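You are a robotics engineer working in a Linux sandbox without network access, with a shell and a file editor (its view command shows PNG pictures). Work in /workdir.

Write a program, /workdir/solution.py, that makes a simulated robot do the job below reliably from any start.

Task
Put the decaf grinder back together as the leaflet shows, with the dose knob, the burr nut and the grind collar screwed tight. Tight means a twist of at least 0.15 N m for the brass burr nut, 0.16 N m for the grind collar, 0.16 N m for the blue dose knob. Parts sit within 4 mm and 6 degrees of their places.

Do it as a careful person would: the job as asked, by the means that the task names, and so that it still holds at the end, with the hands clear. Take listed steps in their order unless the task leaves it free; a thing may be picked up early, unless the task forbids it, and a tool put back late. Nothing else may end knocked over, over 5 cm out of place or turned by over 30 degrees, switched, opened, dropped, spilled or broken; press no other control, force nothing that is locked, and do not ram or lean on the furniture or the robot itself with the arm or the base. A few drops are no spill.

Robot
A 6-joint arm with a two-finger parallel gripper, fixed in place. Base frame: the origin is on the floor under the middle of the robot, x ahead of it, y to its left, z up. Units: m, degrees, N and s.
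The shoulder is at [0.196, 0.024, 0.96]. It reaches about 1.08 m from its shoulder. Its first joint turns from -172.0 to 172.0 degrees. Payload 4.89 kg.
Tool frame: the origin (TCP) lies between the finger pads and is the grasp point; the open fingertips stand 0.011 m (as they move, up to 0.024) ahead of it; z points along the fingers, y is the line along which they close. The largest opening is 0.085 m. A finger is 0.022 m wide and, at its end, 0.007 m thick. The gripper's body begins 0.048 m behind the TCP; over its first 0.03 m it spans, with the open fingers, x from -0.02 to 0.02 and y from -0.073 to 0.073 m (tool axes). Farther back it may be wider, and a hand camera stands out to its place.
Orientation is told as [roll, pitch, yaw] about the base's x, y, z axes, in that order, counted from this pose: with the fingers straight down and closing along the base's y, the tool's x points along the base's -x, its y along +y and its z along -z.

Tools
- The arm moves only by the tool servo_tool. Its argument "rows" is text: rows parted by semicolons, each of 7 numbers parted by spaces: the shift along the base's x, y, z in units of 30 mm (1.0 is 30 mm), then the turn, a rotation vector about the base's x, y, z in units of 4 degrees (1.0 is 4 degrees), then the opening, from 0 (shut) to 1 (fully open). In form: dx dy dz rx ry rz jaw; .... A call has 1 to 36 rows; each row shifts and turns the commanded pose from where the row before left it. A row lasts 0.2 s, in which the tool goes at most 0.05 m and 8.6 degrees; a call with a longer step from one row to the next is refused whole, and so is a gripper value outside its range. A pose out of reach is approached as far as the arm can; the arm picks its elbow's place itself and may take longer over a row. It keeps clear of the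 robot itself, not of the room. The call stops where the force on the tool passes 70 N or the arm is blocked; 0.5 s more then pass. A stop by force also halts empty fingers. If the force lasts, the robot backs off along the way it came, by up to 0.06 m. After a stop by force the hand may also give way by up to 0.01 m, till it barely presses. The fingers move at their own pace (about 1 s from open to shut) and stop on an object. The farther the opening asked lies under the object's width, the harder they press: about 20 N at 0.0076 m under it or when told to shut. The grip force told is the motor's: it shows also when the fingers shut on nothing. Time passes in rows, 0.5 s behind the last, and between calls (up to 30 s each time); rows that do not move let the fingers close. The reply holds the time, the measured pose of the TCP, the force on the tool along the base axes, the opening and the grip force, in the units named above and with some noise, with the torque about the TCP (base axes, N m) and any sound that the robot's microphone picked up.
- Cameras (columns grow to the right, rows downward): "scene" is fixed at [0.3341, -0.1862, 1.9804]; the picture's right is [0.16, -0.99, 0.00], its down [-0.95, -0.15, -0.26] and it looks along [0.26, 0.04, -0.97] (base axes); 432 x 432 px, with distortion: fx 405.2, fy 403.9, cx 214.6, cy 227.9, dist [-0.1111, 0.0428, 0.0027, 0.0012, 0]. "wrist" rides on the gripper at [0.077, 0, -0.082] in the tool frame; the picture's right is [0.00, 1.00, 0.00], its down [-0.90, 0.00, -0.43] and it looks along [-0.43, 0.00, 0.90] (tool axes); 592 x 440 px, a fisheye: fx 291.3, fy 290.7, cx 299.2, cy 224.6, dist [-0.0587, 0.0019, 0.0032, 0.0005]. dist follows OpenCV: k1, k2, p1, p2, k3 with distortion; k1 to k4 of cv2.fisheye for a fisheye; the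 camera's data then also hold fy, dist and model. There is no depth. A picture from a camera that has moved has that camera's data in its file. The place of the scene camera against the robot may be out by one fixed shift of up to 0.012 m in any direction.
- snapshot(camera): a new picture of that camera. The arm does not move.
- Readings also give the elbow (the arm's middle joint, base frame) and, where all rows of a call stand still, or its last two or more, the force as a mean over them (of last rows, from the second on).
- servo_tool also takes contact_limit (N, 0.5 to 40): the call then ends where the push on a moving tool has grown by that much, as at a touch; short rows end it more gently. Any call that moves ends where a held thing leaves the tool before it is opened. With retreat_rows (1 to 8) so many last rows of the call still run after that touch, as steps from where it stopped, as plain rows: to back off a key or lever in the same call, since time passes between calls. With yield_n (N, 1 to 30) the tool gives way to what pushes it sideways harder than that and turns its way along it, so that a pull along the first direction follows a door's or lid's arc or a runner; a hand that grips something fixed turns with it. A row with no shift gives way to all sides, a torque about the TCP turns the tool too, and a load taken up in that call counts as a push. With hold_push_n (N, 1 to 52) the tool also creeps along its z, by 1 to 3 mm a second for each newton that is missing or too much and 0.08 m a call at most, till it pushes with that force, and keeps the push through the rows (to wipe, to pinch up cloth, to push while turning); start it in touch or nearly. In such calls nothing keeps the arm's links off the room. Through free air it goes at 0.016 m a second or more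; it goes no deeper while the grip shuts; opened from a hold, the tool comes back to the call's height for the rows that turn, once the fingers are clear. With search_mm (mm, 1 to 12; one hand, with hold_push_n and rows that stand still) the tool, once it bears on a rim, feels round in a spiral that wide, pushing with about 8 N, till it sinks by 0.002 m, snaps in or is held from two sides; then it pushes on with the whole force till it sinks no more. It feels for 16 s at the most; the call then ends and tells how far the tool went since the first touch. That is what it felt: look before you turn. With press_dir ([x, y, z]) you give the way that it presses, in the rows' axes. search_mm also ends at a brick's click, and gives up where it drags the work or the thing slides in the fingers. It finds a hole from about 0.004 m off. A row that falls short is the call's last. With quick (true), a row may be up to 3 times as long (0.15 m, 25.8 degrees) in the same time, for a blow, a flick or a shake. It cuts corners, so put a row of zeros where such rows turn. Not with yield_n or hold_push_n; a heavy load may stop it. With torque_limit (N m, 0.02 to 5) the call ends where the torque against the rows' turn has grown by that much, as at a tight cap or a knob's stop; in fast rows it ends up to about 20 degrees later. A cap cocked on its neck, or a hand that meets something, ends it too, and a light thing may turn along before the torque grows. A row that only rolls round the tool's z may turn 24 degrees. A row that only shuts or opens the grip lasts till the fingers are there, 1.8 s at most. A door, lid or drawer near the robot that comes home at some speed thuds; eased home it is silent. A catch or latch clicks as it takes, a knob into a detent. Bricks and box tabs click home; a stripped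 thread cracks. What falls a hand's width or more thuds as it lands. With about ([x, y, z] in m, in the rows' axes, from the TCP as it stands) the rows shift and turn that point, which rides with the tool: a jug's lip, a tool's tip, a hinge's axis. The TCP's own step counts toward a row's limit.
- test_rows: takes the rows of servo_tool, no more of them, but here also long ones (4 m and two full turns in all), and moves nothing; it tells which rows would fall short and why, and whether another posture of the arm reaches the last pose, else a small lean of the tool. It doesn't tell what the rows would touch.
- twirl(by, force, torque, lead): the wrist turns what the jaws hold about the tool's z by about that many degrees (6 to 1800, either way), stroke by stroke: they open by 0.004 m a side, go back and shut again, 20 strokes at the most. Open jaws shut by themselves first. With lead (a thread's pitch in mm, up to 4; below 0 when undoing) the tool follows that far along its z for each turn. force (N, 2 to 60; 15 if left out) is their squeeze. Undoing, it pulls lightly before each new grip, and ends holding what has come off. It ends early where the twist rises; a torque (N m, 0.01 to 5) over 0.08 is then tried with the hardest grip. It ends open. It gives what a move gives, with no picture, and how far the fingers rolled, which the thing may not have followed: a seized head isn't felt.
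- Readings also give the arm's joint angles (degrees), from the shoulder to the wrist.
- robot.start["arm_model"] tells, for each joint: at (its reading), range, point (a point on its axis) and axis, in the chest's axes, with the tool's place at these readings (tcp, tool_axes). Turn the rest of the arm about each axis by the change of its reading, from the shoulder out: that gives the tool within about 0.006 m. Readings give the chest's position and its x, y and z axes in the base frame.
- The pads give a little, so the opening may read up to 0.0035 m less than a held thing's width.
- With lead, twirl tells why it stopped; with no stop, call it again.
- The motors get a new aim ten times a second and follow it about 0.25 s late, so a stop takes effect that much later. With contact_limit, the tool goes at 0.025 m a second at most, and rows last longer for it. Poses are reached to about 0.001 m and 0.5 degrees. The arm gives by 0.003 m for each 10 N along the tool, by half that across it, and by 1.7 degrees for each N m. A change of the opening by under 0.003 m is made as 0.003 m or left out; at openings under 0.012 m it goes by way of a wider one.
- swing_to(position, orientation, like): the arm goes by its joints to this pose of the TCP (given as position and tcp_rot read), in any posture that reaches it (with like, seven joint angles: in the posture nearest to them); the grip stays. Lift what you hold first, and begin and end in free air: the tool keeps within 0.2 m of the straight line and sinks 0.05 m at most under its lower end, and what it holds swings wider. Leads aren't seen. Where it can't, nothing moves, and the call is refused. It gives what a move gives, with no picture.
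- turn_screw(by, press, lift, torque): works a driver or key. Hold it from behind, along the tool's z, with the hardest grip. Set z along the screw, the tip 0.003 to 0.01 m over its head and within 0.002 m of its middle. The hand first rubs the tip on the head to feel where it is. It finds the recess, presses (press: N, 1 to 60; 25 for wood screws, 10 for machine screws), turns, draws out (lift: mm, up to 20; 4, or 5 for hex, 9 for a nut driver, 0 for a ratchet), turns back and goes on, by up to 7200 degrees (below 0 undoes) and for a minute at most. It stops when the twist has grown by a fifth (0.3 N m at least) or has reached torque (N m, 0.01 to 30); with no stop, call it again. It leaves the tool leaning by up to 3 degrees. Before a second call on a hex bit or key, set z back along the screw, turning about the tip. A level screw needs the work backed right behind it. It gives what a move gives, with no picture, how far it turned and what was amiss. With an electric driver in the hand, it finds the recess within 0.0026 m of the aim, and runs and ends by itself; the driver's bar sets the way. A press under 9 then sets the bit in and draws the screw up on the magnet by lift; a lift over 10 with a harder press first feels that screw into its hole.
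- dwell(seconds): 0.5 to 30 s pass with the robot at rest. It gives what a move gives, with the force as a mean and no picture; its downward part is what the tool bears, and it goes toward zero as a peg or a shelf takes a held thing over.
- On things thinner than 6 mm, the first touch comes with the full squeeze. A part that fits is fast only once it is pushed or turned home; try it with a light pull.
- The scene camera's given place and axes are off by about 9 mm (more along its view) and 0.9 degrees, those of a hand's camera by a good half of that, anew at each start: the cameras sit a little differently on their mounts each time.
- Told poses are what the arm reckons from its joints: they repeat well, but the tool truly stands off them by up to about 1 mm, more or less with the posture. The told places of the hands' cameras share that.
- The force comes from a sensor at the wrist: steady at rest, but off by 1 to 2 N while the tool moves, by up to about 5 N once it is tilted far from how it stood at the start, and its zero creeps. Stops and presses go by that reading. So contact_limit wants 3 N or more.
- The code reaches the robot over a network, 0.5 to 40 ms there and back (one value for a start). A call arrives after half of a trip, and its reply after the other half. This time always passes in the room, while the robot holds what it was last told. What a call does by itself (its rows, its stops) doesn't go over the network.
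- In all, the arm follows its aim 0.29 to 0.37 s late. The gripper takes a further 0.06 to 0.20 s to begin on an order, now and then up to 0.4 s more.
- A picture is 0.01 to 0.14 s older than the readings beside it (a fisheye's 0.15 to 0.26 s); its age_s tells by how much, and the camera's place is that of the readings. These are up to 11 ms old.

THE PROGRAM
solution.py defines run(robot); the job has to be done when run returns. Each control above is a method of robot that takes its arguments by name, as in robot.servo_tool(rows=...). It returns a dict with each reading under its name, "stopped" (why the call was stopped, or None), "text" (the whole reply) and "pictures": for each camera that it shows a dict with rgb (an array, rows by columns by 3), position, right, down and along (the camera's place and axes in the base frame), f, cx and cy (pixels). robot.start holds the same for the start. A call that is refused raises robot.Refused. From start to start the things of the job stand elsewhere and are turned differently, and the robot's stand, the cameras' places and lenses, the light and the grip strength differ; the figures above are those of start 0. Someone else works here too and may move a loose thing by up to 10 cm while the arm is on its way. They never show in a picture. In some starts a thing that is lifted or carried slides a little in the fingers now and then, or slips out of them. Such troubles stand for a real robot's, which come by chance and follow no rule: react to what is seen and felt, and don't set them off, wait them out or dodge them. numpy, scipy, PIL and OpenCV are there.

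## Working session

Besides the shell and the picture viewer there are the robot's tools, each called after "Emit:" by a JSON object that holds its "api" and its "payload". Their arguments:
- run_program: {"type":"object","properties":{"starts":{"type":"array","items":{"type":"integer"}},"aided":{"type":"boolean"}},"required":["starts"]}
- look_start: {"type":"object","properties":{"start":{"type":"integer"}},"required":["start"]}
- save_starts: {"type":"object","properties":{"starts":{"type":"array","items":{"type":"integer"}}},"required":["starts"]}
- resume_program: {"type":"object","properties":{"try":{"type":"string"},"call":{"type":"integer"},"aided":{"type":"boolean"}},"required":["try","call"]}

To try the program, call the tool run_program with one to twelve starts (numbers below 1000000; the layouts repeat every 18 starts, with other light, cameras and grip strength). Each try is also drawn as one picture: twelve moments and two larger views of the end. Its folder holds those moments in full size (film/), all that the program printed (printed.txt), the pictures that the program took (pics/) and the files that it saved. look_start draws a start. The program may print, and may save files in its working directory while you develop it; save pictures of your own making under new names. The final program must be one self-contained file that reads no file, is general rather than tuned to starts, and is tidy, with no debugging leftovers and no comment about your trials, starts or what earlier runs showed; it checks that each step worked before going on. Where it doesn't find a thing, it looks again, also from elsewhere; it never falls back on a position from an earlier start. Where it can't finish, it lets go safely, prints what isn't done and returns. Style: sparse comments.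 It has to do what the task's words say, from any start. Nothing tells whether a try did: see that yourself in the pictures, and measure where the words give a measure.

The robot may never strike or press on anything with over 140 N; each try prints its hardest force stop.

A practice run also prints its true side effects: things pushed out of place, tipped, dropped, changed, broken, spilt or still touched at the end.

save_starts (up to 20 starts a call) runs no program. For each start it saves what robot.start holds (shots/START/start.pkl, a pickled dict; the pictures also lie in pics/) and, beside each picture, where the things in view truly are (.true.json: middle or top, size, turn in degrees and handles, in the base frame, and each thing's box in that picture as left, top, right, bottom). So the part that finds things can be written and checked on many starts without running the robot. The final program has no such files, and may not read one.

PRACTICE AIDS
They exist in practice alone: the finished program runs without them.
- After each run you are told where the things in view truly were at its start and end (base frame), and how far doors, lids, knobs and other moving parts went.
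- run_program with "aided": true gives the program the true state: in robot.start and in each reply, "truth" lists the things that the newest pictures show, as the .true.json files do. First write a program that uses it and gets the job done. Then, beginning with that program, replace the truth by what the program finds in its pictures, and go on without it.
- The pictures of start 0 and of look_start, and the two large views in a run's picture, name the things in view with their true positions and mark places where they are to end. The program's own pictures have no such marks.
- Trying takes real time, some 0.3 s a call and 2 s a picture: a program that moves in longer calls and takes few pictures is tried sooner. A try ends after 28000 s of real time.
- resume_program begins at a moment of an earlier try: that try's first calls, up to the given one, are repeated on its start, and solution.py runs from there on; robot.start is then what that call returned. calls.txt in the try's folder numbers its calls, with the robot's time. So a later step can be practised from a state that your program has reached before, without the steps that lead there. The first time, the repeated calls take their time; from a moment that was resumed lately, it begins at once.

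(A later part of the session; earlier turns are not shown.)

```bash
cd /workdir && cat src/10_base.py src/55_hand.py src/50_arm.py src/60_plan.py
```

```text
"""Assembles the decaf grinder as its leaflet shows, guided by the hand camera and by touch."""
import collections
import contextlib
import functools
import itertools
import math

import cv2
import numpy as np
from scipy import ndimage, sparse
from scipy.sparse.csgraph import dijkstra
from scipy.spatial.transform import Rotation

MM = 0.001
UP = np.array([0.0, 0.0, 1.0])
FINGERS_DOWN = np.diag([-1.0, 1.0, -1.0])
LENS = np.array([0.077, 0.0, -0.082])
FULL_GAP = 0.085


class Trouble(Exception):
    """A step went wrong in a way that a new attempt may mend."""


class GiveUp(Exception):
    """The job cannot be carried on."""


def vec(x, y, z=0.0):
    return np.array([x, y, z], float)


def norm(v):
    return float(np.linalg.norm(v))


def unit(v):
    return np.asarray(v, float) / max(norm(v), 1e-12)


def wrap(angle, period=360.0):
    return (angle + period / 2) % period - period / 2


def heading(v):
    return math.degrees(math.atan2(v[1], v[0]))


def toward(yaw):
    return vec(math.cos(math.radians(yaw)), math.sin(math.radians(yaw)))


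def spin(axis, degrees):
    return cv2.Rodrigues(np.asarray(axis, float) * math.radians(degrees))[0]


def angle_between(a, b):
    return math.degrees(math.acos(np.clip(unit(a) @ unit(b), -1, 1)))


def tool_axes(yaw, lean=0.0):
    """Fingers down, the camera looking toward yaw; lean tips the fingers that way too."""
    return spin(UP, yaw) @ spin((0, 1, 0), -lean) @ FINGERS_DOWN


def thinned(items, count):
    return items[np.linspace(0, len(items) - 1, min(count, len(items))).astype(int)]


def tip_reach(gap):
    """How far the fingertips stand ahead of the TCP."""
    return float(np.interp(gap / MM, (0, 12, 25, 42, 59, 72, 85), (24.2, 24.4, 24.1, 22.3, 19.2, 15.7, 11.1))) * MM


class Pose:
    def __init__(self, p=(0, 0, 0), R=np.eye(3)):
        self.p, self.R = np.array(p, float), R

    def __call__(self, points):
        return np.asarray(points, float) @ self.R.T + self.p

    def __mul__(self, other):
        return Pose(self(other.p), self.R @ other.R)

    def inv(self):
        return Pose(-self.p @ self.R, self.R.T)

    def moved(self, shift):
        return Pose(self.p + shift, self.R)

    def turned(self, R, about):
        return Pose(R @ (self.p - about) + about, R @ self.R)

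    @property
    def yaw(self):
        return heading(self.R[:, 0])

    @property
    def axis(self):
        return self.R[:, 2]

    @property
    def tilt(self):
        return angle_between(self.axis, UP)
STILL = np.zeros(6)


def row(shift=(0, 0, 0), turn=(0, 0, 0)):
    return np.r_[np.asarray(shift) / 0.03, np.asarray(turn) / 4]


class Hand:
    """Moves the tool and takes its pictures."""

    def __init__(self, robot):
        self.robot, self.reading = robot, robot.start
        self.jaw, self.mount = 1.0, Pose()
        self.from_camera = told_camera(robot.start['pictures']['wrist']).inv() * self.pose

    @property
    def pose(self):
        R = Rotation.from_euler('xyz', self.reading['tcp_rot'], degrees=True).as_matrix()
        return Pose(self.reading['position'], R @ FINGERS_DOWN)

    @property
    def gap(self):
        return self.reading['finger_gap']

    @property
    def span(self):
        """The widest that the fingers stand or are about to."""
        return max(self.gap, self.jaw * FULL_GAP)

    def look(self):
        picture = self.robot.snapshot(camera='wrist')['pictures']['wrist']
        return View(picture, told_camera(picture) * self.from_camera, self.gap, self.mount)

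    def send(self, rows, **options):
        """Runs the rows; returns why they stopped, if they did."""
        for i in range(0, len(rows), 36):
            text = '; '.join(' '.join(f'{v:.5f}' for v in (*r, self.jaw)) for r in rows[i:i + 36])
            self.reading = self.robot.servo_tool(rows=text, **options)
            if self.reading['stopped']:
                break
        return self.reading['stopped']

    def move(self, *poses, step=0.048, rest=3):
        rows, last = [], self.pose
        for pose in poses:
            if rows and angle_between(rows[-1][:3], pose.p - last.p) > 60:
                rows.append(STILL)
            for now in between(last, pose, step):
                rows.append(row(now.p - last.p, Rotation.from_matrix(now.R @ last.R.T).as_rotvec(degrees=True)))
                last = now
        return self.send(rows + [STILL] * rest)

    def shift(self, by, step=0.02, rest=0, **options):
        n = max(1, math.ceil(norm(by) / step))
        return self.send([row(by / n)] * n + [STILL] * rest, **options)

    def settle(self, pose, point, tolerance=0.35 * MM):
        """Brings the tool to a pose despite the joints' friction; point, in the tool frame, matters most."""
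        for _ in range(5):
            miss = pose(point) - self.pose(point)
            turn = Rotation.from_matrix(pose.R @ self.pose.R.T).magnitude()
            if norm(miss[:2]) < tolerance and abs(miss[2]) < 1.5 * MM and turn < math.radians(0.5):
                return None
            stopped = self.move(pose, step=0.01, rest=1)
            if stopped:
                return stopped

    def set_gap(self, gap):
        self.jaw = float(np.clip(gap / FULL_GAP, 0, 1))
        return self.send([STILL])

    def twirl(self, **options):
        """Turns what is between the fingers; returns how far they rolled and why they stopped, if they did."""
        self.reading = self.robot.twirl(**options)
        self.jaw = self.gap / FULL_GAP
        return self.reading.get('fingers rolled', 0.0), self.reading['stopped'] or ''
SHOULDER = vec(0.06, 0, 0.96)
TWIST_RANGE = 168


class Posture:
    """How the arm stands, elbow up, for a pose of the tool."""
    UPPER, FORE = 0.425, 0.392

    def __init__(self, tool):
        self.wrist, self.axis = tool.p - 0.242 * tool.axis, tool.axis
        out = (self.wrist - SHOULDER) * (1, 1, 0)
        self.bearing = heading(out) - math.degrees(math.asin(0.134 / max(norm(out), 0.134)))
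        self.ahead, self.side = toward(self.bearing), toward(self.bearing + 90)
        back = unit(np.cross(self.side, tool.axis))
        self.knuckle = self.wrist + 0.1 * back
        self.span = math.hypot((self.knuckle - SHOULDER) @ self.ahead, self.knuckle[2] - SHOULDER[2])
        self.twist = math.degrees(math.atan2(np.cross(tool.R[:, 0], back) @ tool.axis, back @ tool.R[:, 0]))
        self.in_reach = 0.15 < self.span < self.UPPER + self.FORE - 0.008
        self.sound = self.in_reach and abs(self.twist) < TWIST_RANGE and abs(self.side @ tool.axis) < 0.9

    def balls(self):
        """Centres and radii of balls that cover the forearm and the wrist."""
        end = self.knuckle - 0.127 * self.side
        cosine = (self.UPPER ** 2 + self.span ** 2 - self.FORE ** 2) / (2 * self.UPPER * self.span)
        rise = math.asin((end[2] - SHOULDER[2]) / self.span) + math.acos(np.clip(cosine, -1, 1))
        elbow = SHOULDER + self.UPPER * (math.cos(rise) * self.ahead + math.sin(rise) * UP)
        centres = [*np.linspace(elbow, end, 8), (end + self.knuckle) / 2, self.knuckle, self.wrist,
                   self.wrist + 0.06 * self.axis]
        return np.array(centres), np.array([48] * 7 + [60, 50, 62, 60, 46]) * MM


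def within_reach(pose):
    """The pose, drawn toward the shoulder until the arm reaches it."""
    for _ in range(100):
        posture = Posture(pose)
        if posture.in_reach:
            break
        pose = pose.moved(posture.ahead * math.copysign(5 * MM, 0.5 - posture.span))
    return pose


def split_turn(R):
    """A tool orientation as the rotation vector that tips it and the yaw before that."""
    tip = unit(np.cross(-UP, R[:, 2])) * math.radians(angle_between(-UP, R[:, 2]))
    return tip, heading((cv2.Rodrigues(-tip)[0] @ R @ FINGERS_DOWN)[:, 0])


def blend(a, b):
    """The degrees of turn from pose a to b, and the tool's axes at any share of it; the wrist stays within its range."""
    tips, yaws = [], []
    for pose in (a, b):
        (tip, yaw), posture = split_turn(pose.R), Posture(pose)
        tips.append(tip)
        yaws.append(posture.bearing + posture.twist + wrap(yaw - posture.bearing - posture.twist))
    swing = math.degrees(norm(tips[1] - tips[0])) + abs(yaws[1] - yaws[0])
    return swing, lambda t: (cv2.Rodrigues(tips[0] + t * (tips[1] - tips[0]))[0]
                             @ tool_axes(yaws[0] + t * (yaws[1] - yaws[0])))


def between(a, b, step=0.048, turn=8.0):
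    """Poses that lead straight from a to b."""
    swing, axes = blend(a, b)
    n = max(1, math.ceil(norm(b.p - a.p) / step), math.ceil(swing / turn))
    return [Pose(a.p + t * (b.p - a.p), axes(t)) for t in np.arange(1, n + 1) / n]


def backed(tool, distance):
    return tool.moved(-distance * tool.axis)


def lifted(pose, height):
    return pose.moved(height * UP)
class Hold:
    """Where a part is gripped, in mm: a point between the pads, the height that the fingertips come down to, the
    width, and the radius of the wall for parts that are pinched by their wall."""

    def __init__(self, anchor, tips, width, wall=0.0):
        self.anchor, self.depth = vec(*anchor) * MM, (anchor[2] - tips) * MM
        self.width, self.wall = width * MM, wall * MM
        self.wide, self.free = self.width + 14 * MM, self.width + 8 * MM


HOLDS = {
    'pan': Hold((-57, 0, 16), 9, 22),
    'star': Hold((0, 0, 20), 14.5, 22),
    'sweeper': Hold((0, 0, 10), 5, 22),
    'knob': Hold((0, 0, 7), 3, 25),
    'ring': Hold((0, 0, 52), 42, 3, wall=45.5),
    'doser lid': Hold((0, 0, 21), 13.5, 20),
    'burr': Hold((0, 0, 20), 14.5, 22),
    'nut': Hold((0, 0, 7), 3, 20),
    'spring': Hold((0, 0, 8), 4, 11),
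    'carrier': Hold((0, 0, 44), 33, 41),
    'collar': Hold((0, 0, 50), 41.5, 54),
    'pin': Hold((0, 0, 37), 30, 14),
    'hopper': Hold((0, 0, 90), 80, 3, wall=53.3),
    'guard': Hold((0, 0, 50), 40, 12),
    'hopper lid': Hold((0, 0, 21), 13.5, 20),
}
PAD_HALF = 11 * MM
LEANS = (0, 15, -15, 22, 30, -30, 45, -45, -52, 60, -60)
OFFSETS = ((0, 0), (5, 0), (-5, 0), (0, 5))
CELL = 0.01
GRID = np.stack(np.meshgrid(np.arange(-0.32, 0.42, CELL), np.arange(-0.62, 0.62, CELL)), -1)


def grips(thing, square=False):
    """Tool poses that hold a thing where it rests, each with its cost; square ones lie along its axis."""
    hold, pose = HOLDS[thing.kind], thing.pose
    floor = thing.corners[:, 2].min()
    if pose.tilt > 20:
        yaws = (heading(pose.axis), heading(-pose.axis))
    else:
        yaws = pose.yaw + np.arange(0, 360, 180 if thing.kind == 'pan' else 15)
    ways = itertools.product(yaws, LEANS[:1] if square else LEANS, OFFSETS[:1] if square else OFFSETS,
                             (-1, 1) if hold.wall else (0,))
    for yaw, lean, (slide, rise), side in ways:
        R, sign = tool_axes(yaw, lean), math.copysign(1, lean)
        anchor = pose(hold.anchor) + side * hold.wall * R[:, 1]
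        corner = anchor + toward(yaw) * (slide * MM - sign * PAD_HALF * math.cos(math.radians(2 * lean)))
        corner[2] = max(anchor[2] - hold.depth, floor + 1.5 * MM) + rise * MM
        if corner[2] < anchor[2] - 1.5 * MM:
            tool = Pose(corner - R @ vec(sign * PAD_HALF, 0, tip_reach(hold.width)), R)
            slant = angle_between(tool.axis, -pose.axis)
            yield (abs(lean) + slant * (3 if hold.wall else 1)) / 8 + (abs(slide) + rise) * 0.8, tool


def cheapest_walk(cost, a, b):
    """The rows and columns of the cheapest walk over a grid from cell a to cell b."""
    cells = np.arange(cost.size).reshape(cost.shape)
    steps = ((cells[:-1], cells[1:], 1), (cells[:, :-1], cells[:, 1:], 1),
             (cells[:-1, :-1], cells[1:, 1:], 1.41), (cells[1:, :-1], cells[:-1, 1:], 1.41))
    i, j, length = np.hstack([[p.ravel(), q.ravel(), np.full(p.size, k)] for p, q, k in steps])
    i, j = i.astype(int), j.astype(int)
    graph = sparse.csr_matrix((length * (cost.flat[i] + cost.flat[j]), (i, j)), shape=(cost.size,) * 2)
    onward = dijkstra(graph, directed=False, indices=cells[b], return_predecessors=True)[1]
    walk = [cells[a]]
    while walk[-1] != cells[b]:
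        walk.append(onward[walk[-1]])
    return np.unravel_index(walk, cost.shape)


def turning(a, b):
    """A cost for rolling the wrist from one pose to another."""
    twist = Posture(b).twist
    return abs(twist - Posture(a).twist) / 60 + (abs(twist) / 120) ** 2


class Planner:
    """Chooses grips and routes that keep the arm, the hand and its load clear of the things around."""

    def __init__(self, scene):
        self.scene = scene

    def gaps(self, tool, gap, skip=(), load=None):
        """The distance from each thing nearby, and from the table."""
        points, radii = hand_balls(round(gap / MM))
        centres, sizes = Posture(tool).balls()
        carried = np.zeros((0, 3)) if load is None else load.pose(thinned(load.shape.skin, 400))
        P = np.vstack([tool(points), centres, tool(carried)])
        r = np.r_[radii, sizes, np.zeros(len(carried))]
        return self.scene.distances(P, r, skip), (P[:, 2] - r).min() - self.scene.table

    def strain(self, tools, gaps, least, skip=()):
        """A cost for the tightness of some poses; infinite if one can't be taken."""
        worst = collections.defaultdict(lambda: 1.0)
        if not all(Posture(tool).sound for tool in tools):
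            return math.inf
        for tool, gap in zip(tools, gaps):
            distances, height = self.gaps(tool, gap, skip)
            for name, distance in distances.items():
                worst[name] = min(worst[name], distance)
            if height < 0.8 * MM or any(d < least for name, d in distances.items() if name != 'leaflet'):
                return math.inf
        leaflet = max(0.0, -worst.pop('leaflet', 0.0)) / MM
        return leaflet / 4 + sum(max(0.0, 12 - distance / MM) ** 2 for distance in worst.values()) / 15

    def picking(self, name, grip):
        thing = self.scene.things[name]
        hold = HOLDS[thing.kind]
        tools = [backed(grip, d) for d in (0, 0.02, 0.045)]
        tools += [within_reach(backed(grip, 0.1)), within_reach(lifted(grip, 0.03))]
        hand = hand_balls(round(hold.wide / MM))
        closing = grip(hand[0] + (0, 0, tip_reach(hold.width) - tip_reach(hold.wide)))
        if min((thing.distance(P) - hand[1]).min() for P in (closing, tools[1](hand[0]))) < 0.8 * MM:
            return math.inf
        return self.strain(tools, [hold.wide] * 5, 2 * MM, skip=[name])

    def placing(self, name, tools, load):
        """The cost of taking the load through the tool poses, and of letting go at the last."""
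        hold = HOLDS[load.kind]
        leave = [backed(tools[-1], d) for d in (0, 0.02, 0.05)]
        cost = self.strain(leave + tools[::-1], [hold.free] * 3 + [hold.width] * len(tools), 0.8 * MM, skip=[name])
        for a, b in zip(tools[:-2], tools[1:-1]):
            for tool in between(a, b, step=0.015):
                if cost < math.inf and min(self.gaps(tool, hold.width, [name], load)[0].values(), default=1) < 2.5 * MM:
                    return math.inf
        return cost

    def best_path(self, name, load, grip, paths, bound=math.inf, known=None):
        """The cost and the path, out of some with their costs, that suit a grip best; no path if none is under bound."""
        best, known = (bound, None), {} if known is None else known
        for cost, path in paths if bound > 0 else ():
            tools = [pose * load.pose.inv() for pose in path]
            cost += turning(grip, tools[-1]) + angle_between(tools[-1].axis, -UP) / 15
            if cost < best[0]:
                key = tuple(np.round(np.r_[tools[0].p, tools[-1].p, tools[-1].R.ravel() / 20] / MM))
                if key not in known:
                    known[key] = self.placing(name, tools, load)
                if cost + known[key] < best[0]:
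                    best = (cost + known[key], path)
        return best

    def choose(self, name, paths, start, square=False):
        """The best grip on a thing and the path to put it down by, or None."""
        thing, known = self.scene.things[name], {}
        best, tried = (math.inf, None), 0
        options = [(cost + turning(start, grip), grip) for cost, grip in grips(thing, square) if Posture(grip).sound]
        for cost, grip in sorted(options, key=lambda option: option[0]):
            if cost >= best[0] or tried > 12:
                break
            tried += best[1] is not None
            cost += self.picking(name, grip)
            if cost < best[0]:
                load = Thing(thing.kind, grip.inv() * thing.pose)
                extra, path = self.best_path(name, load, grip, paths, best[0] - cost, known)
                if path:
                    best = (cost + extra, (grip, path))
        return best[1]

    def detours(self, name, thing):
        """Lists of paths to free spots on the table, where a part can be taken anew: upright, or else as it lies."""
        ring = np.array([toward(a) for a in range(0, 360, 30)] + [vec(0, 0)]) * thing.shape.radius * 0.8 + 5 * MM * UP
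        ranked = []
        for p in self.scene.tabletop:
            x, y, _ = self.scene.frame.inv()(p)
            if 0.42 < norm((p - SHOULDER)[:2]) < 0.8 and x > -0.24 + thing.shape.radius and abs(y) < 0.5:
                distances = self.scene.distances(p + ring, np.zeros(len(ring)), [name], 0.12)
                room = min(distances.values(), default=0.12)
                if room > 10 * MM:
                    ranked.append((norm(p - thing.centre) - 10 * min(room, 0.06) - 4 * distances.get('grinder', 0.12), p))
        spots = []
        for _, p in sorted(ranked, key=lambda pair: pair[0]):
            if len(spots) < 3 and all(norm(p - other) > 0.08 for other in spots):
                spots.append(p)
        for rest in (Pose(), resting(thing.shape, thing.pose.tilt))[:1 + (thing.pose.tilt > 20)]:
            fussy = thing.kind == 'pan' or rest.tilt > 20
            for spot in spots:
                goals = [(a, Pose(spot, spin(UP, heading(spot - SHOULDER) + a)) * rest) for a in range(-180, 180, 15)]
                yield [(fussy * abs(a) / 15, [lifted(goal, 0.02), goal]) for a, goal in goals]

    def vantage(self, thing, gap):
        """A pose, clear of everything, from which the camera looks down on a thing."""
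        above = vec(*thing.centre[:2], max(self.scene.table + 0.15, thing.corners[:, 2].max() + 0.1))
        bearing = Posture(Pose(above, FINGERS_DOWN)).bearing
        ways = itertools.product(np.arange(0, 0.3, 0.04), (0, -45, 45, -90, 90))
        for rise, turn in sorted(ways, key=lambda way: way[0] + abs(way[1]) / 1500):
            tool = within_reach(Pose(above + 0.055 * toward(bearing + turn) + rise * UP, tool_axes(bearing + turn)))
            if self.clear([tool], gap, None, 20 * MM):
                return tool
        raise Trouble(f'the {thing.kind} cannot be looked at')

    def clear(self, poses, gap, load, margin, skip=()):
        """Whether the straight ways between the poses keep a margin from all things."""
        tools = poses[:1] + [tool for a, b in zip(poses, poses[1:]) for tool in between(a, b, step=0.025, turn=12)]
        return all(min(self.gaps(tool, gap, skip, load)[0].values(), default=1) > margin for tool in tools)

    def way_out(self, tool, gap):
        """The nearest pose, back along the fingers, from which the hand can rise straight up."""
        poses = [within_reach(backed(tool, back)) for back in (0, 0.03, 0.06, 0.1)]
        return next((k for k in poses if self.clear([k, within_reach(lifted(k, 0.15))], gap, None, 0, ['leaflet'])), tool)

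    def route(self, start, goal, gap, load):
        """Waypoints from the start to the goal."""
        if not load and self.clear([start, goal], gap, load, 8 * MM):
            return [goal]
        a, b = self.way_out(start, gap), self.way_out(goal, gap)
        hanging = max(k.p[2] - self.gaps(k, gap, load=load)[1] for k in (a, b))
        ways = [[within_reach(lifted(k, max(0.0, z - k.p[2]))) for k in (a, b)] for z in hanging + np.arange(0.12, 0.5, 0.02)]
        ways = [(18 * MM, way) for way in ways]
        if load:
            ways.insert(0, (7 * MM, self.low_way(a, b, gap, load)))
        for margin, way in ways:
            if self.clear(way, gap, load, margin):
                poses = [start, a, *way, b, goal]
                return [k for last, k in zip(poses, poses[1:-1]) if norm(k.p - last.p) > 2 * MM] + [goal]
        raise Trouble('there is no clear way for the hand')

    def headroom(self, tools, gap, load):
        """For each cell of the grid, how high the load's centre has to be for the hand and the load to pass."""
        relief = np.zeros(GRID.shape[:2], np.float32)
        for thing in self.scene.things.values():
            for solid in thing.shape.solids:
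                P = self.scene.frame.inv()(thing.pose(solid.hull))
                cells = cv2.convexHull(np.int32(np.round((P[:, :2] - GRID[0, 0]) / CELL)))
                relief = np.maximum(relief, cv2.fillConvexPoly(0 * relief, cells, float(P[:, 2].max())))
        points, radii = hand_balls(round(gap / MM))
        balls = []
        for tool in tools:
            wrist, sizes = (k[-3:] for k in Posture(tool).balls())
            P = np.vstack([tool(points), wrist, tool(load.corners)]) - tool(load.centre)
            r = np.r_[radii, sizes, np.zeros(len(load.corners))]
            balls.append([np.hypot(P[:, 0], P[:, 1]) + r, r - P[:, 2]])
        reach, depth = np.hstack(balls)
        disks = [(k, cv2.getStructuringElement(cv2.MORPH_ELLIPSE, (2 * k + 7,) * 2)) for k in range(int(reach.max() / CELL) + 1)]
        return np.max([cv2.dilate(relief, disk) + depth[reach >= k * CELL].max() for k, disk in disks], axis=0) + 14 * MM

    def low_way(self, a, b, gap, load):
        """Waypoints that keep a load as near the bare table as the things on it allow, so that it cannot fall far."""
        frame, axes = self.scene.frame, blend(a, b)[1]
        need = self.headroom([a] + between(a, b, step=1, turn=25), gap, load)
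        ends = [frame.inv()(tool(load.centre)) for tool in (a, b)]
        brink = ramp(np.minimum(GRID[..., 0] - TABLE_X[0], TABLE_Y[1] - abs(GRID[..., 1])), 0.12, 0.0)
        cost = (1 + (need - need.min()) / 0.015) * (1 + 12 * brink)
        walk = cheapest_walk(cost, *[np.unravel_index(np.linalg.norm(GRID - p[:2], axis=2).argmin(), need.shape) for p in ends])
        P = np.c_[GRID[walk], ndimage.grey_closing(ndimage.maximum_filter1d(need[walk], 5), 9)]
        share = np.cumsum(1 / cost[walk]) / np.sum(1 / cost[walk])
        stops = [(vec(*p[:2], max(p[2], P[k, 2])), t) for p, k, t in zip(ends, (0, -1), (0, 1))]
        stops[1:1] = zip(P[2:-2:2], share[2:-2:2])
        return [within_reach(Pose(frame(p) - axes(t) @ load.centre, axes(t))) for p, t in stops]
```

```bash
cd /workdir && cat src/45_find.py src/47_scene.py src/25_parts.py; cat tmp/lg.py tmp/ed.py
```

```text
class Sweep:
    """What several views show on level planes over a patch of the table."""
    CELL, LEVEL = 2 * MM, 4 * MM

    def __init__(self, views, frame, xs, ys):
        self.views, self.frame, self.cache = views, frame, {}
        self.x, self.y = (lo + np.arange(math.ceil((hi - lo) / self.CELL / 8) * 8) * self.CELL for lo, hi in (xs, ys))

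    def layer(self, level, tone):
        """One plane's map of a tone, or its two maps of edge directions."""
        if (level, tone) not in self.cache:
            size = (len(self.x), len(self.y))
            x, y = np.meshgrid(self.x.reshape(-1, 4).mean(1), self.y.reshape(-1, 4).mean(1))
            P = self.frame(np.stack([x, y, 0 * x + level * self.LEVEL], -1))
            total = np.zeros((2 if tone else 3,) + size[::-1], np.float32)
            for v in self.views:
                d = v.camera.p - P
                w = ramp(d[..., 2] / np.linalg.norm(d, axis=2), 0.6, 0.95) * (0.3 / np.linalg.norm(d, axis=2)) ** 2
                if w.any():
                    uv = cv2.resize(np.float32(v.project(P)), size)
                    w = cv2.resize(np.float32(w), size) * cv2.remap(v.open, uv, None, cv2.INTER_NEAREST)
                    flat = cv2.remap(v.tone(tone) if tone else v.soft, uv, None, cv2.INTER_LINEAR)
                    for sums, values in zip(total, (1, flat) if tone else (1, *edge_directions(flat))):
                        sums += w * values
            self.cache[level, tone] = [np.pad(k / (total[0] + 0.2), 70) for k in total[1:]]
        return self.cache[level, tone]

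    def gather(self, P, tone, weights):
        total = np.zeros((len(self.y), len(self.x)), np.float32)
        for (i, j, k), w in zip(np.round(P / (self.CELL, self.CELL, self.LEVEL)).astype(int), weights):
            for plane, weight in zip(self.layer(k, tone), w):
                cv2.scaleAdd(plane[70 + j:70 + j + len(self.y), 70 + i:70 + i + len(self.x)], weight, total, total)
        return np.maximum(total / len(P), 0)

    def score(self, shape, pose):
        """How well the shape, posed so, fits at each cell."""
        P, T, skins = shape.from_above(pose.R[2])
        scores = [self.gather(pose(Q), tone, np.ones((len(Q), 1))) for tone, Q in skins.items()]
        if 'coil' not in skins:
            scores.append(self.gather(pose(P), None, -doubled(T @ pose.R.T)))
        return np.prod(scores, axis=0) ** (1 / len(scores))

    def candidates(self, shape, poses, count):
        best, which = np.full((len(self.y), len(self.x)), -1.0), 0
        for k, pose in enumerate(poses):
            score = self.score(shape, pose)
            best, which = np.maximum(best, score), np.where(score > best, k, which)
        rows, cols = np.nonzero(best >= cv2.dilate(best, np.ones((9, 9), np.uint8)))
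        order = np.argsort(-best[rows, cols])[:count]
        return [(best[j, i], self.frame * poses[which[j, i]].moved(vec(self.x[i], self.y[j])))
                for j, i in zip(rows[order], cols[order])]


def best_views(views, P, count=4):
    def worth(v):
        d = v.camera.p - P.mean(0)
        return ramp(v.shows(P).mean(), 0.2, 0.9) * ramp(unit(d)[2], 0.45, 0.9) / norm(d)

    return [v for v in sorted(views, key=worth, reverse=True)[:count] if worth(v) > 0]


def likeness(shape, pose, views):
    """How well the edges and the colours of a shape show at a pose, up to 1."""
    edges, rims, tones = [], [], []
    for v in views:
        eye = pose.inv()(v.camera.p)
        P, T = shape.outline(eye)
        uv, across = across_edges(lambda Q: v.project(pose(Q)), P, T)
        shown = sample(v.open, uv, cv2.INTER_NEAREST) > 0
        cover = v.paint(shape.solids, pose)
        rim = sample(cover, uv + 2 * across, cv2.INTER_NEAREST) != sample(cover, uv - 2 * across, cv2.INTER_NEAREST)
        strength = (sample(v.grain, uv) * doubled(across)).sum(1)
        edges.append(strength[shown])
        rims.append(strength[shown & rim])
        for tone in sorted(set(shape.tones) - {''}):
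            Q = thinned(shape.skin[shape.tones == tone], 150)
            uv = v.project(pose(Q[~shape.hides(Q, eye)]))
            tones.append(sample(v.tone(tone), uv)[sample(v.open, uv, cv2.INTER_NEAREST) > 0])

    def mean(lists):
        return float(sum(k.sum() for k in lists) / (sum(map(len, lists)) + 8))

    return (mean(edges) + mean(rims)) / 2 * (min(mean(tones) / 0.45, 1) if tones else 1)


def refine(shape, pose, views, reaches=(6, 4, 3, 2, 1.5)):
    def place(x):
        return pose.turned(spin(UP, x[3]), pose(shape.middle)).moved(x[:3])

    targets = [(v, lambda x, v=v: v.camera.inv() * place(x), shape.outline, v.open) for v in views]
    return place(fit_edges(targets, np.zeros(4), (3 * MM, 3 * MM, 0.3 * MM, 4), reaches)[0])


def sag(shape, pose, view, pivot, axis):
    """The pose of a held thing that may have slid down, or tipped about an axis."""
    def place(x):
        return pose.turned(spin(axis, x[1]), pivot).moved(x[0] * UP)

    target = (view, lambda x: view.camera.inv() * place(x), shape.outline, view.open)
    best = (0.3, pose)
    for tip, z in itertools.product((0.001, 3)[:1 + (shape.radius > 22 * MM)], (0, -4, -8)):
        x = fit_edges([target], (z * MM, 0), (4 * MM, tip), (4, 3, 2, 1.5))[0]
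        score = likeness(shape, place(x), [view]) - 8 * abs(x[0]) - 0.015 * tip
        best = max(best, (score, place(x)), key=lambda fit: fit[0])
    return best[1]


def resting(shape, tilt):
    R = spin((0, 1, 0), tilt)
    return Pose(-(R @ shape.middle) * (1, 1, 0) - (shape.corners @ R.T)[:, 2].min() * UP, R) if tilt else Pose()


def match_outline(shape, tone, poses, views, reach=6 * MM):
    """The best of the poses, shifted on the table so that the shape covers the tone; and how well it does."""
    steps = np.arange(-reach, reach, reach / 20)
    shifts = np.stack(np.meshgrid(steps, steps, [0]), -1).reshape(-1, 3)
    best = (-1.0, None)
    for pose in poses:
        scores = []
        for v in views:
            middle = pose(shape.middle)
            half = int(1.6 * shape.radius * v.focal[0] / norm(middle - v.camera.p)) + 2
            centre, uv = v.project(middle), v.project(middle + shifts)
            fine = np.zeros((8 * half + 4,) * 2, np.uint8)
            for solid in shape.solids:
                if solid.tone == tone:
                    Q = v.project(pose(solid.hull))
                    cv2.fillConvexPoly(fine, cv2.convexHull(np.int32(np.round((Q - centre + half) * 4 + 1.5))), 255)
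            cover = cv2.GaussianBlur(np.float32(cv2.resize(fine, None, fx=0.25, fy=0.25, interpolation=cv2.INTER_AREA)),
                                     (0, 0), 1.8)
            slack = int(abs(uv - centre).max()) + 2
            patch = cv2.getRectSubPix(v.tone(tone) * v.open, (2 * (half + slack) + 1,) * 2, tuple(centre))
            scores.append(sample(cv2.matchTemplate(patch, cover, cv2.TM_CCOEFF_NORMED), uv - centre + slack,
                                 cv2.INTER_CUBIC))
        score = np.mean(scores, axis=0)
        if score.max() > best[0]:
            best = (float(score.max()), pose.moved(shifts[score.argmax()]))
    return best
SUPPORTS = {'board': ('pin', 'spring'), 'stand': ('hopper',)}
BY_SIZE = (('board', 'pan', 'ring', 'doser lid', 'burr', 'carrier', 'collar', 'hopper', 'hopper lid', 'star'),
           ('stand', 'sweeper', 'knob', 'nut', 'pin', 'guard'), ('spring',))
# The tilts at which a thing can lie on its side.
TILTS = {'hopper': (60.5,), 'spring': (90,), 'pin': (90,), 'knob': (90,), 'nut': (90,), 'ring': (90,),
         'guard': (90, 108.5)}
FLOORS = {'board': 8 * MM, 'grinder': 18 * MM}
TABLE_X, TABLE_Y = (-0.29, 0.34), (-0.59, 0.59)


def kind_of(name):
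    return name.rstrip(' 123')


def ways_to_rest(kind, tilt):
    """The poses in which a thing rests on the table at a tilt, about the origin."""
    shape = SHAPES[kind]
    period = PERIODS.get(kind, 1) if tilt == 0 else 180 if len(shape.solids) == 1 else 360
    step = min(math.degrees(4.5 * MM / shape.radius), 15) * (2 if tilt and shape.radius > 30 * MM else 1)
    return [Pose(R=spin(UP, yaw)) * resting(shape, tilt) for yaw in np.arange(0, period, step)]


def footprint(points):
    return cv2.convexHull(np.float32(points[:, :2]))


def inside(outline, p):
    """How far a point lies inside a footprint."""
    return cv2.pointPolygonTest(outline, tuple(p[:2]), True)


class Thing:
    def __init__(self, kind, pose, loose=True):
        self.kind, self.shape, self.pose, self.loose = kind, SHAPES[kind], pose, loose

    @property
    def centre(self):
        return self.pose(self.shape.middle)

    @property
    def corners(self):
        return self.pose(self.shape.corners)

    def distance(self, P):
        return self.shape.distance((P - self.pose.p) @ self.pose.R)

    def clashes(self, other):
        """Whether the two take up the same room, by more than a rough find explains."""
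        if self.kind in SUPPORTS.get(other.kind, ()) or other.kind in SUPPORTS.get(self.kind, ()):
            return False
        if other.kind in FLOORS or not other.loose:
            return other.distance(self.pose(self.shape.skin)).min() < -3 * MM
        return any(inside(footprint(a.corners), b.centre) > -0.8 * inside(footprint(b.corners), b.centre)
                   for a, b in ((self, other), (other, self)))


class Scene:
    """Where the things stand, as far as is known."""

    def __init__(self, grinder):
        self.frame, self.table = grinder, grinder.p[2]
        self.things = {kind: Thing(kind, grinder, loose=False) for kind in ('grinder', 'leaflet')}
        x, y = np.meshgrid(np.arange(-0.26, 0.14, 0.02), np.arange(-0.58, 0.58, 0.02))
        self.tabletop = grinder(np.c_[x.ravel(), y.ravel(), 0 * x.ravel()])

    def distances(self, points, radii, skip=(), within=0.025):
        """How far some balls are from each of the things that they come near."""
        found = {}
        for name, thing in self.things.items():
            near = np.linalg.norm(points - thing.centre, axis=1) - radii < thing.shape.radius + within
            if name not in skip and near.any():
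                found[name] = min(within, (thing.distance(points[near]) - radii[near]).min())
        return found

    def floor(self, p):
        """The height of the table, the board or the grinder's plate under a point."""
        for name, height in FLOORS.items():
            thing = self.things.get(name)
            if thing and inside(footprint(thing.pose(thing.shape.solids[0].hull)), p) > -2 * MM:
                return self.table + height
        return self.table

    def on_grinder(self, thing):
        return thing.corners[:, 2].min() > self.table + 14 * MM

    def mask(self, view, skip=(), plate=True):
        """Closes the parts of a picture that show known things."""
        covered = np.zeros_like(view.free)
        for name, thing in self.things.items():
            if name not in skip and name != 'leaflet':
                bare = name in SUPPORTS or name == 'grinder' and not plate
                view.paint(thing.shape.solids[bare:], thing.pose, covered)
        view.open = view.free * (1 - cv2.dilate(covered, np.ones((3, 3), np.uint8)))

    def unmask(self, view, name):
        """Closes the parts of a picture where other things may hide this one."""
        raised = self.on_grinder(self.things[name])
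        self.mask(view, [other for other, thing in self.things.items() if other == name or raised and not thing.loose])

    def examine(self, kind, pose, views):
        """How well a thing that rests about so shows in the views, and its better pose."""
        shape = SHAPES[kind]
        middle, bottom = pose(shape.middle), pose(shape.corners)[:, 2].min()
        floor = self.table if kind in SUPPORTS else bottom if bottom > self.table + 0.05 else self.floor(middle)
        views = best_views(views, pose(thinned(shape.corners, 60)))
        if not views:
            return 0.0, pose
        if kind == 'spring':
            spot = Pose((*middle[:2], floor), self.frame.R)
            return match_outline(shape, 'coil', [spot * k for tilt in (0, 90) for k in ways_to_rest(kind, tilt)], views)
        levels = (floor, floor + 5 * MM) if kind == 'hopper' and pose.tilt < 10 else (floor,)
        poses = [refine(shape, pose.moved((z - bottom) * UP), views) for z in levels]
        if kind not in PERIODS and pose.tilt < 10:
            poses = [Pose(k.p, self.frame.R) for k in poses]
        return max(((likeness(shape, k, views), k) for k in poses), key=lambda found: found[0])

    def find(self, names, views, xs=TABLE_X, ys=TABLE_Y, plate=False):
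        """Looks for things on a patch of the table, or on the plate too; the large ones first, to mask them."""
        for kinds in BY_SIZE:
            for count in (3, 8):
                wanted = [name for name in names if kind_of(name) in kinds and name not in self.things]
                if wanted:
                    for view in views:
                        self.mask(view, plate=not plate)
                    sweep = Sweep(views, self.frame, xs, ys)
                    self.admit(wanted, [found for kind in sorted(set(map(kind_of, wanted)))
                                        for found in self.propose(kind, sweep, count, plate)])

    def propose(self, kind, sweep, count, plate):
        groups = [[0, 90]] if kind == 'spring' else [[tilt] for tilt in (0, *TILTS.get(kind, ()))]
        levels = [0] + [FLOORS['board']] * (kind in SUPPORTS['board']) + [FLOORS['grinder']] * plate
        for tilts in groups:
            poses = [lifted(pose, z) for tilt in tilts for pose in ways_to_rest(kind, tilt) for z in levels]
            for rough, pose in sweep.candidates(SHAPES[kind], poses, count + 3 * (kind == 'spring')):
                score, pose = self.examine(kind, pose, sweep.views)
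                yield score * rough - 0.08 if kind == 'spring' else score, Thing(kind, pose)

    def admit(self, names, found):
        for score, thing in sorted(found, key=lambda pair: -pair[0]):
            name = next((n for n in names if kind_of(n) == thing.kind and n not in self.things), None)
            printed = self.things['leaflet'].distance(thing.centre) < -25 * MM
            if name and score > 0.38 and not printed:
                if not any(thing.clashes(other) for n, other in self.things.items() if n != 'leaflet'):
                    thing.score = score
                    self.things[name] = thing
def lid_shape(r, tone):
    return Shape(Round(0, 5.3, r - 6), Round(5.3, 8, r, tone=tone), Round(8, 10.5, r, top=10.2, tone=tone),
                 Round(10.5, 28.3, 10.2, tone='dark'), step=2)


SHAPES = {
    'grinder': GRINDER,
    'leaflet': LEAFLET_ROOM,
    'pan': Shape(Block((-47.5, 47.5), (-44.5, 44.5), (3, 14.5), tone='dark'), Block((-43, 43), (-40, 40), (0, 3)),
                 Block((-66, -47.5), (-10.5, 10.5), (3, 26), tone='dark')),
    'star': Shape(Round(0, 26, 10.9, bore=4), *[Block((9, 38), (-1.3, 1.3), (0, 12), a) for a in range(0, 360, 60)],
                  step=1.5),
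    'sweeper': Shape(Round(0, 15.4, 10.9, bore=4.1, tone='green'),
                     *[Block((9, 36.2), (-4.3, 4.3), (0, 2.6), a, tone='green') for a in (0, 180)], step=1.5),
    'knob': Shape(Round(0, 12.5, 11.9, bore=4, tone='blue'), step=1),
    'ring': Shape(Round(0, 62, 46.8, bore=44.2), clear=True),
    'doser lid': lid_shape(49, None),
    'burr': Shape(Round(0, 11.6, 31.8), Round(11.6, 25.5, 10.9, bore=4, tone='brass'), step=1.5),
    'nut': Shape(Round(0, 12.5, 9.8, bore=4, tone='brass'), step=1),
    'spring': Shape(Round(0, 16, 5.2, tone='coil'), step=1),
    'carrier': Shape(Round(0, 25, 31.3, bore=14.8), Round(25, 53.7, 20.3, bore=14.8),
                     *[Round(20, 25, 7.7, bore=3.4, at=p[:2] / MM) for p in POSTS],
                     *[Block((30, 39), (-5.4, 5.4), (20, 25), heading(p)) for p in POSTS], step=1.5),
    'collar': Shape(Round(0, 38, 58.7, bore=21.2, tone='dark'), Round(38, 57.8, 26.9, bore=21.2, tone='dark')),
    'pin': Shape(Round(0, 22.5, 2.9), Round(22.5, 44.5, 6.6, tone='red'), step=1),
    'hopper': Shape(Round(0, 12.5, 12.8, bore=10, tone='amber'), Round(12.5, 33.5, 22.4, bore=10, tone='amber'),
                    Round(33.5, 70.3, 22.4, top=54.7, wall=2.8, tone='amber'),
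                    Round(70.3, 99.8, 54.7, wall=2.8, tone='amber')),
    'guard': Shape(Round(0, 18.8, 19.3, tone='dark'), Round(18.8, 29, 19.3, top=5.6, tone='dark'),
                   Round(29, 59.8, 5.6, tone='dark'), step=1.5),
    'hopper lid': lid_shape(56.7, 'dark'),
    'board': Shape(Block((-85, 85), (-30, 30), (0, 8), tone='wood'), Round(8, 22, 10, at=(60, 0), tone='wood'),
                   *[Round(8, 16, 1.7, at=(x, 0)) for x in (-60, -20, 20)], step=3),
    'stand': Shape(Round(0, 5, 45, tone='wood'), Round(5, 13, 19, bore=14, tone='wood'), step=3),
}

# The turn, in degrees, after which a thing looks the same again; the other things are round.
PERIODS = {'pan': 360, 'star': 60, 'sweeper': 180, 'carrier': 120, 'board': 360}
import sys,pickle,json,glob; sys.path.insert(0,'.'); sys.path.insert(0,'tmp')
from sol import *
from mont import mont
FULL={'pan':'grounds pan','star':'dosing star','sweeper':'green sweeper','ring':'clear doser ring','doser lid':'silver doser lid','burr':'lower burr','spring':'small spring','carrier':'upper burr carrier','pin':'red stop pin','hopper':'bean hopper','guard':'finger guard','hopper lid':'black hopper lid','knob':'blue dose knob','nut':'brass burr nut','collar':'grind collar'}
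def r1(x,k=1000): return np.round(np.array(x)*k,1).tolist()
class Run:
    def __init__(s,name):
        s.dir=glob.glob(f'runs/*{name}')[0] if not name.startswith('runs') else name
        s.L=pickle.load(open(s.dir+'/log.pkl','rb')); s.states=[e for e in s.L if e['what']=='state']
        st=s.states[0]['state']; s.mount=Pose(*st['mount']); s.g=Pose(*st['things']['grinder'][1:3]); s.views={e['call']:e for e in s.L if e['what']=='view'}
        s.notes=[e for e in s.L if e['what']=='note']; s.top=Scene(s.g).tabletop
    def view(s,call):
        e=s.views[call]; fs=sorted(glob.glob(f'{s.dir}/pics/*_wrist.png'),key=lambda f:int(f.split('/')[-1].split('_')[0])); f=[f for f in fs if json.load(open(f[:-3]+'json'))['position']==list(e['picture']['position']) and json.load(open(f[:-3]+'json'))['age_s']==e['picture']['age_s']][0]
        v=View({**e['picture'],'rgb':cv2.imread(f)[...,::-1].copy()},Pose(*e['tool']),e['gap'],s.mount); v.find_white(s.top); v.truth=e['truth']; v.call=call; return v
    def scene(s,call):
        st=[e for e in s.states if e['call']<=call][-1]['state']; sc=Scene(s.g); sc.things={n:Thing(k,Pose(p,R),l) for n,(k,p,R,l) in st['things'].items()}; return sc
    def true(s,call,kind): return [t for t in s.views[call]['truth'] or [] if t['name']==FULL[kind_of(kind)]]
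    def calls(s,a,b):
        for e in s.L:
            if a<=e['call']<=b:
                if e['what']=='call':
                    r=e['reading']; print(e['call'],r['time_s'],e['name'][:5],e['rows'],e['args'],np.round(s.g.inv()(r['position'])*1000).astype(int).tolist(),[round(k) for k in r['tcp_rot']],r['ft_force'],r['ft_torque'],round(r['finger_gap']*1000,1),(r['stopped'] or '')[:60],e['extra'] or '')
                elif e['what']=='note': print('    ',e['words'],{k:(r1(s.g.inv()(v[0])) if isinstance(v,tuple) else round(v,2) if isinstance(v,float) else v) for k,v in e['values'].items()})
def crop(v,c,R,size=330,items=(),gamma=0.6):
    u=v.project(np.array(c)); r=R*291/norm(np.array(c)-v.camera.p); s=size/2/r
    M=np.array([[-s,0,size/2+s*u[0]],[0,-s,size/2+s*u[1]]])
    im=cv2.warpAffine((255*(v.rgb[...,::-1]/255.)**gamma).astype(np.uint8),M,(size,size),flags=cv2.INTER_CUBIC)
    for sh,pose in items:
        P,T=sh.outline(pose.inv()(v.camera.p))
        for q in v.project(pose(P))@M[:,:2].T+M[:,2]: cv2.circle(im,(int(round(q[0])),int(round(q[1]))),1 if size>400 else 0,(0,0,255),-1)
    return im
def whole(v): return (255*(v.rgb[::-1,::-1,::-1]/255.)**0.7).astype(np.uint8)
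if __name__=='__main__' and len(sys.argv)>3: Run(sys.argv[1]).calls(int(sys.argv[2]),int(sys.argv[3]))
def sub(path, *pairs):
    s=open(path).read()
    for a,b in zip(pairs[::2],pairs[1::2]):
        assert s.count(a)>=1,(path,a[:60])
        s=s.replace(a,b)
    open(path,'w').write(s)
def cut(path,a,b,new):
    s=open(path).read(); i=s.index(a); j=s.index(b,i) if b else len(s)
    open(path,'w').write(s[:i]+new+s[j:])
```

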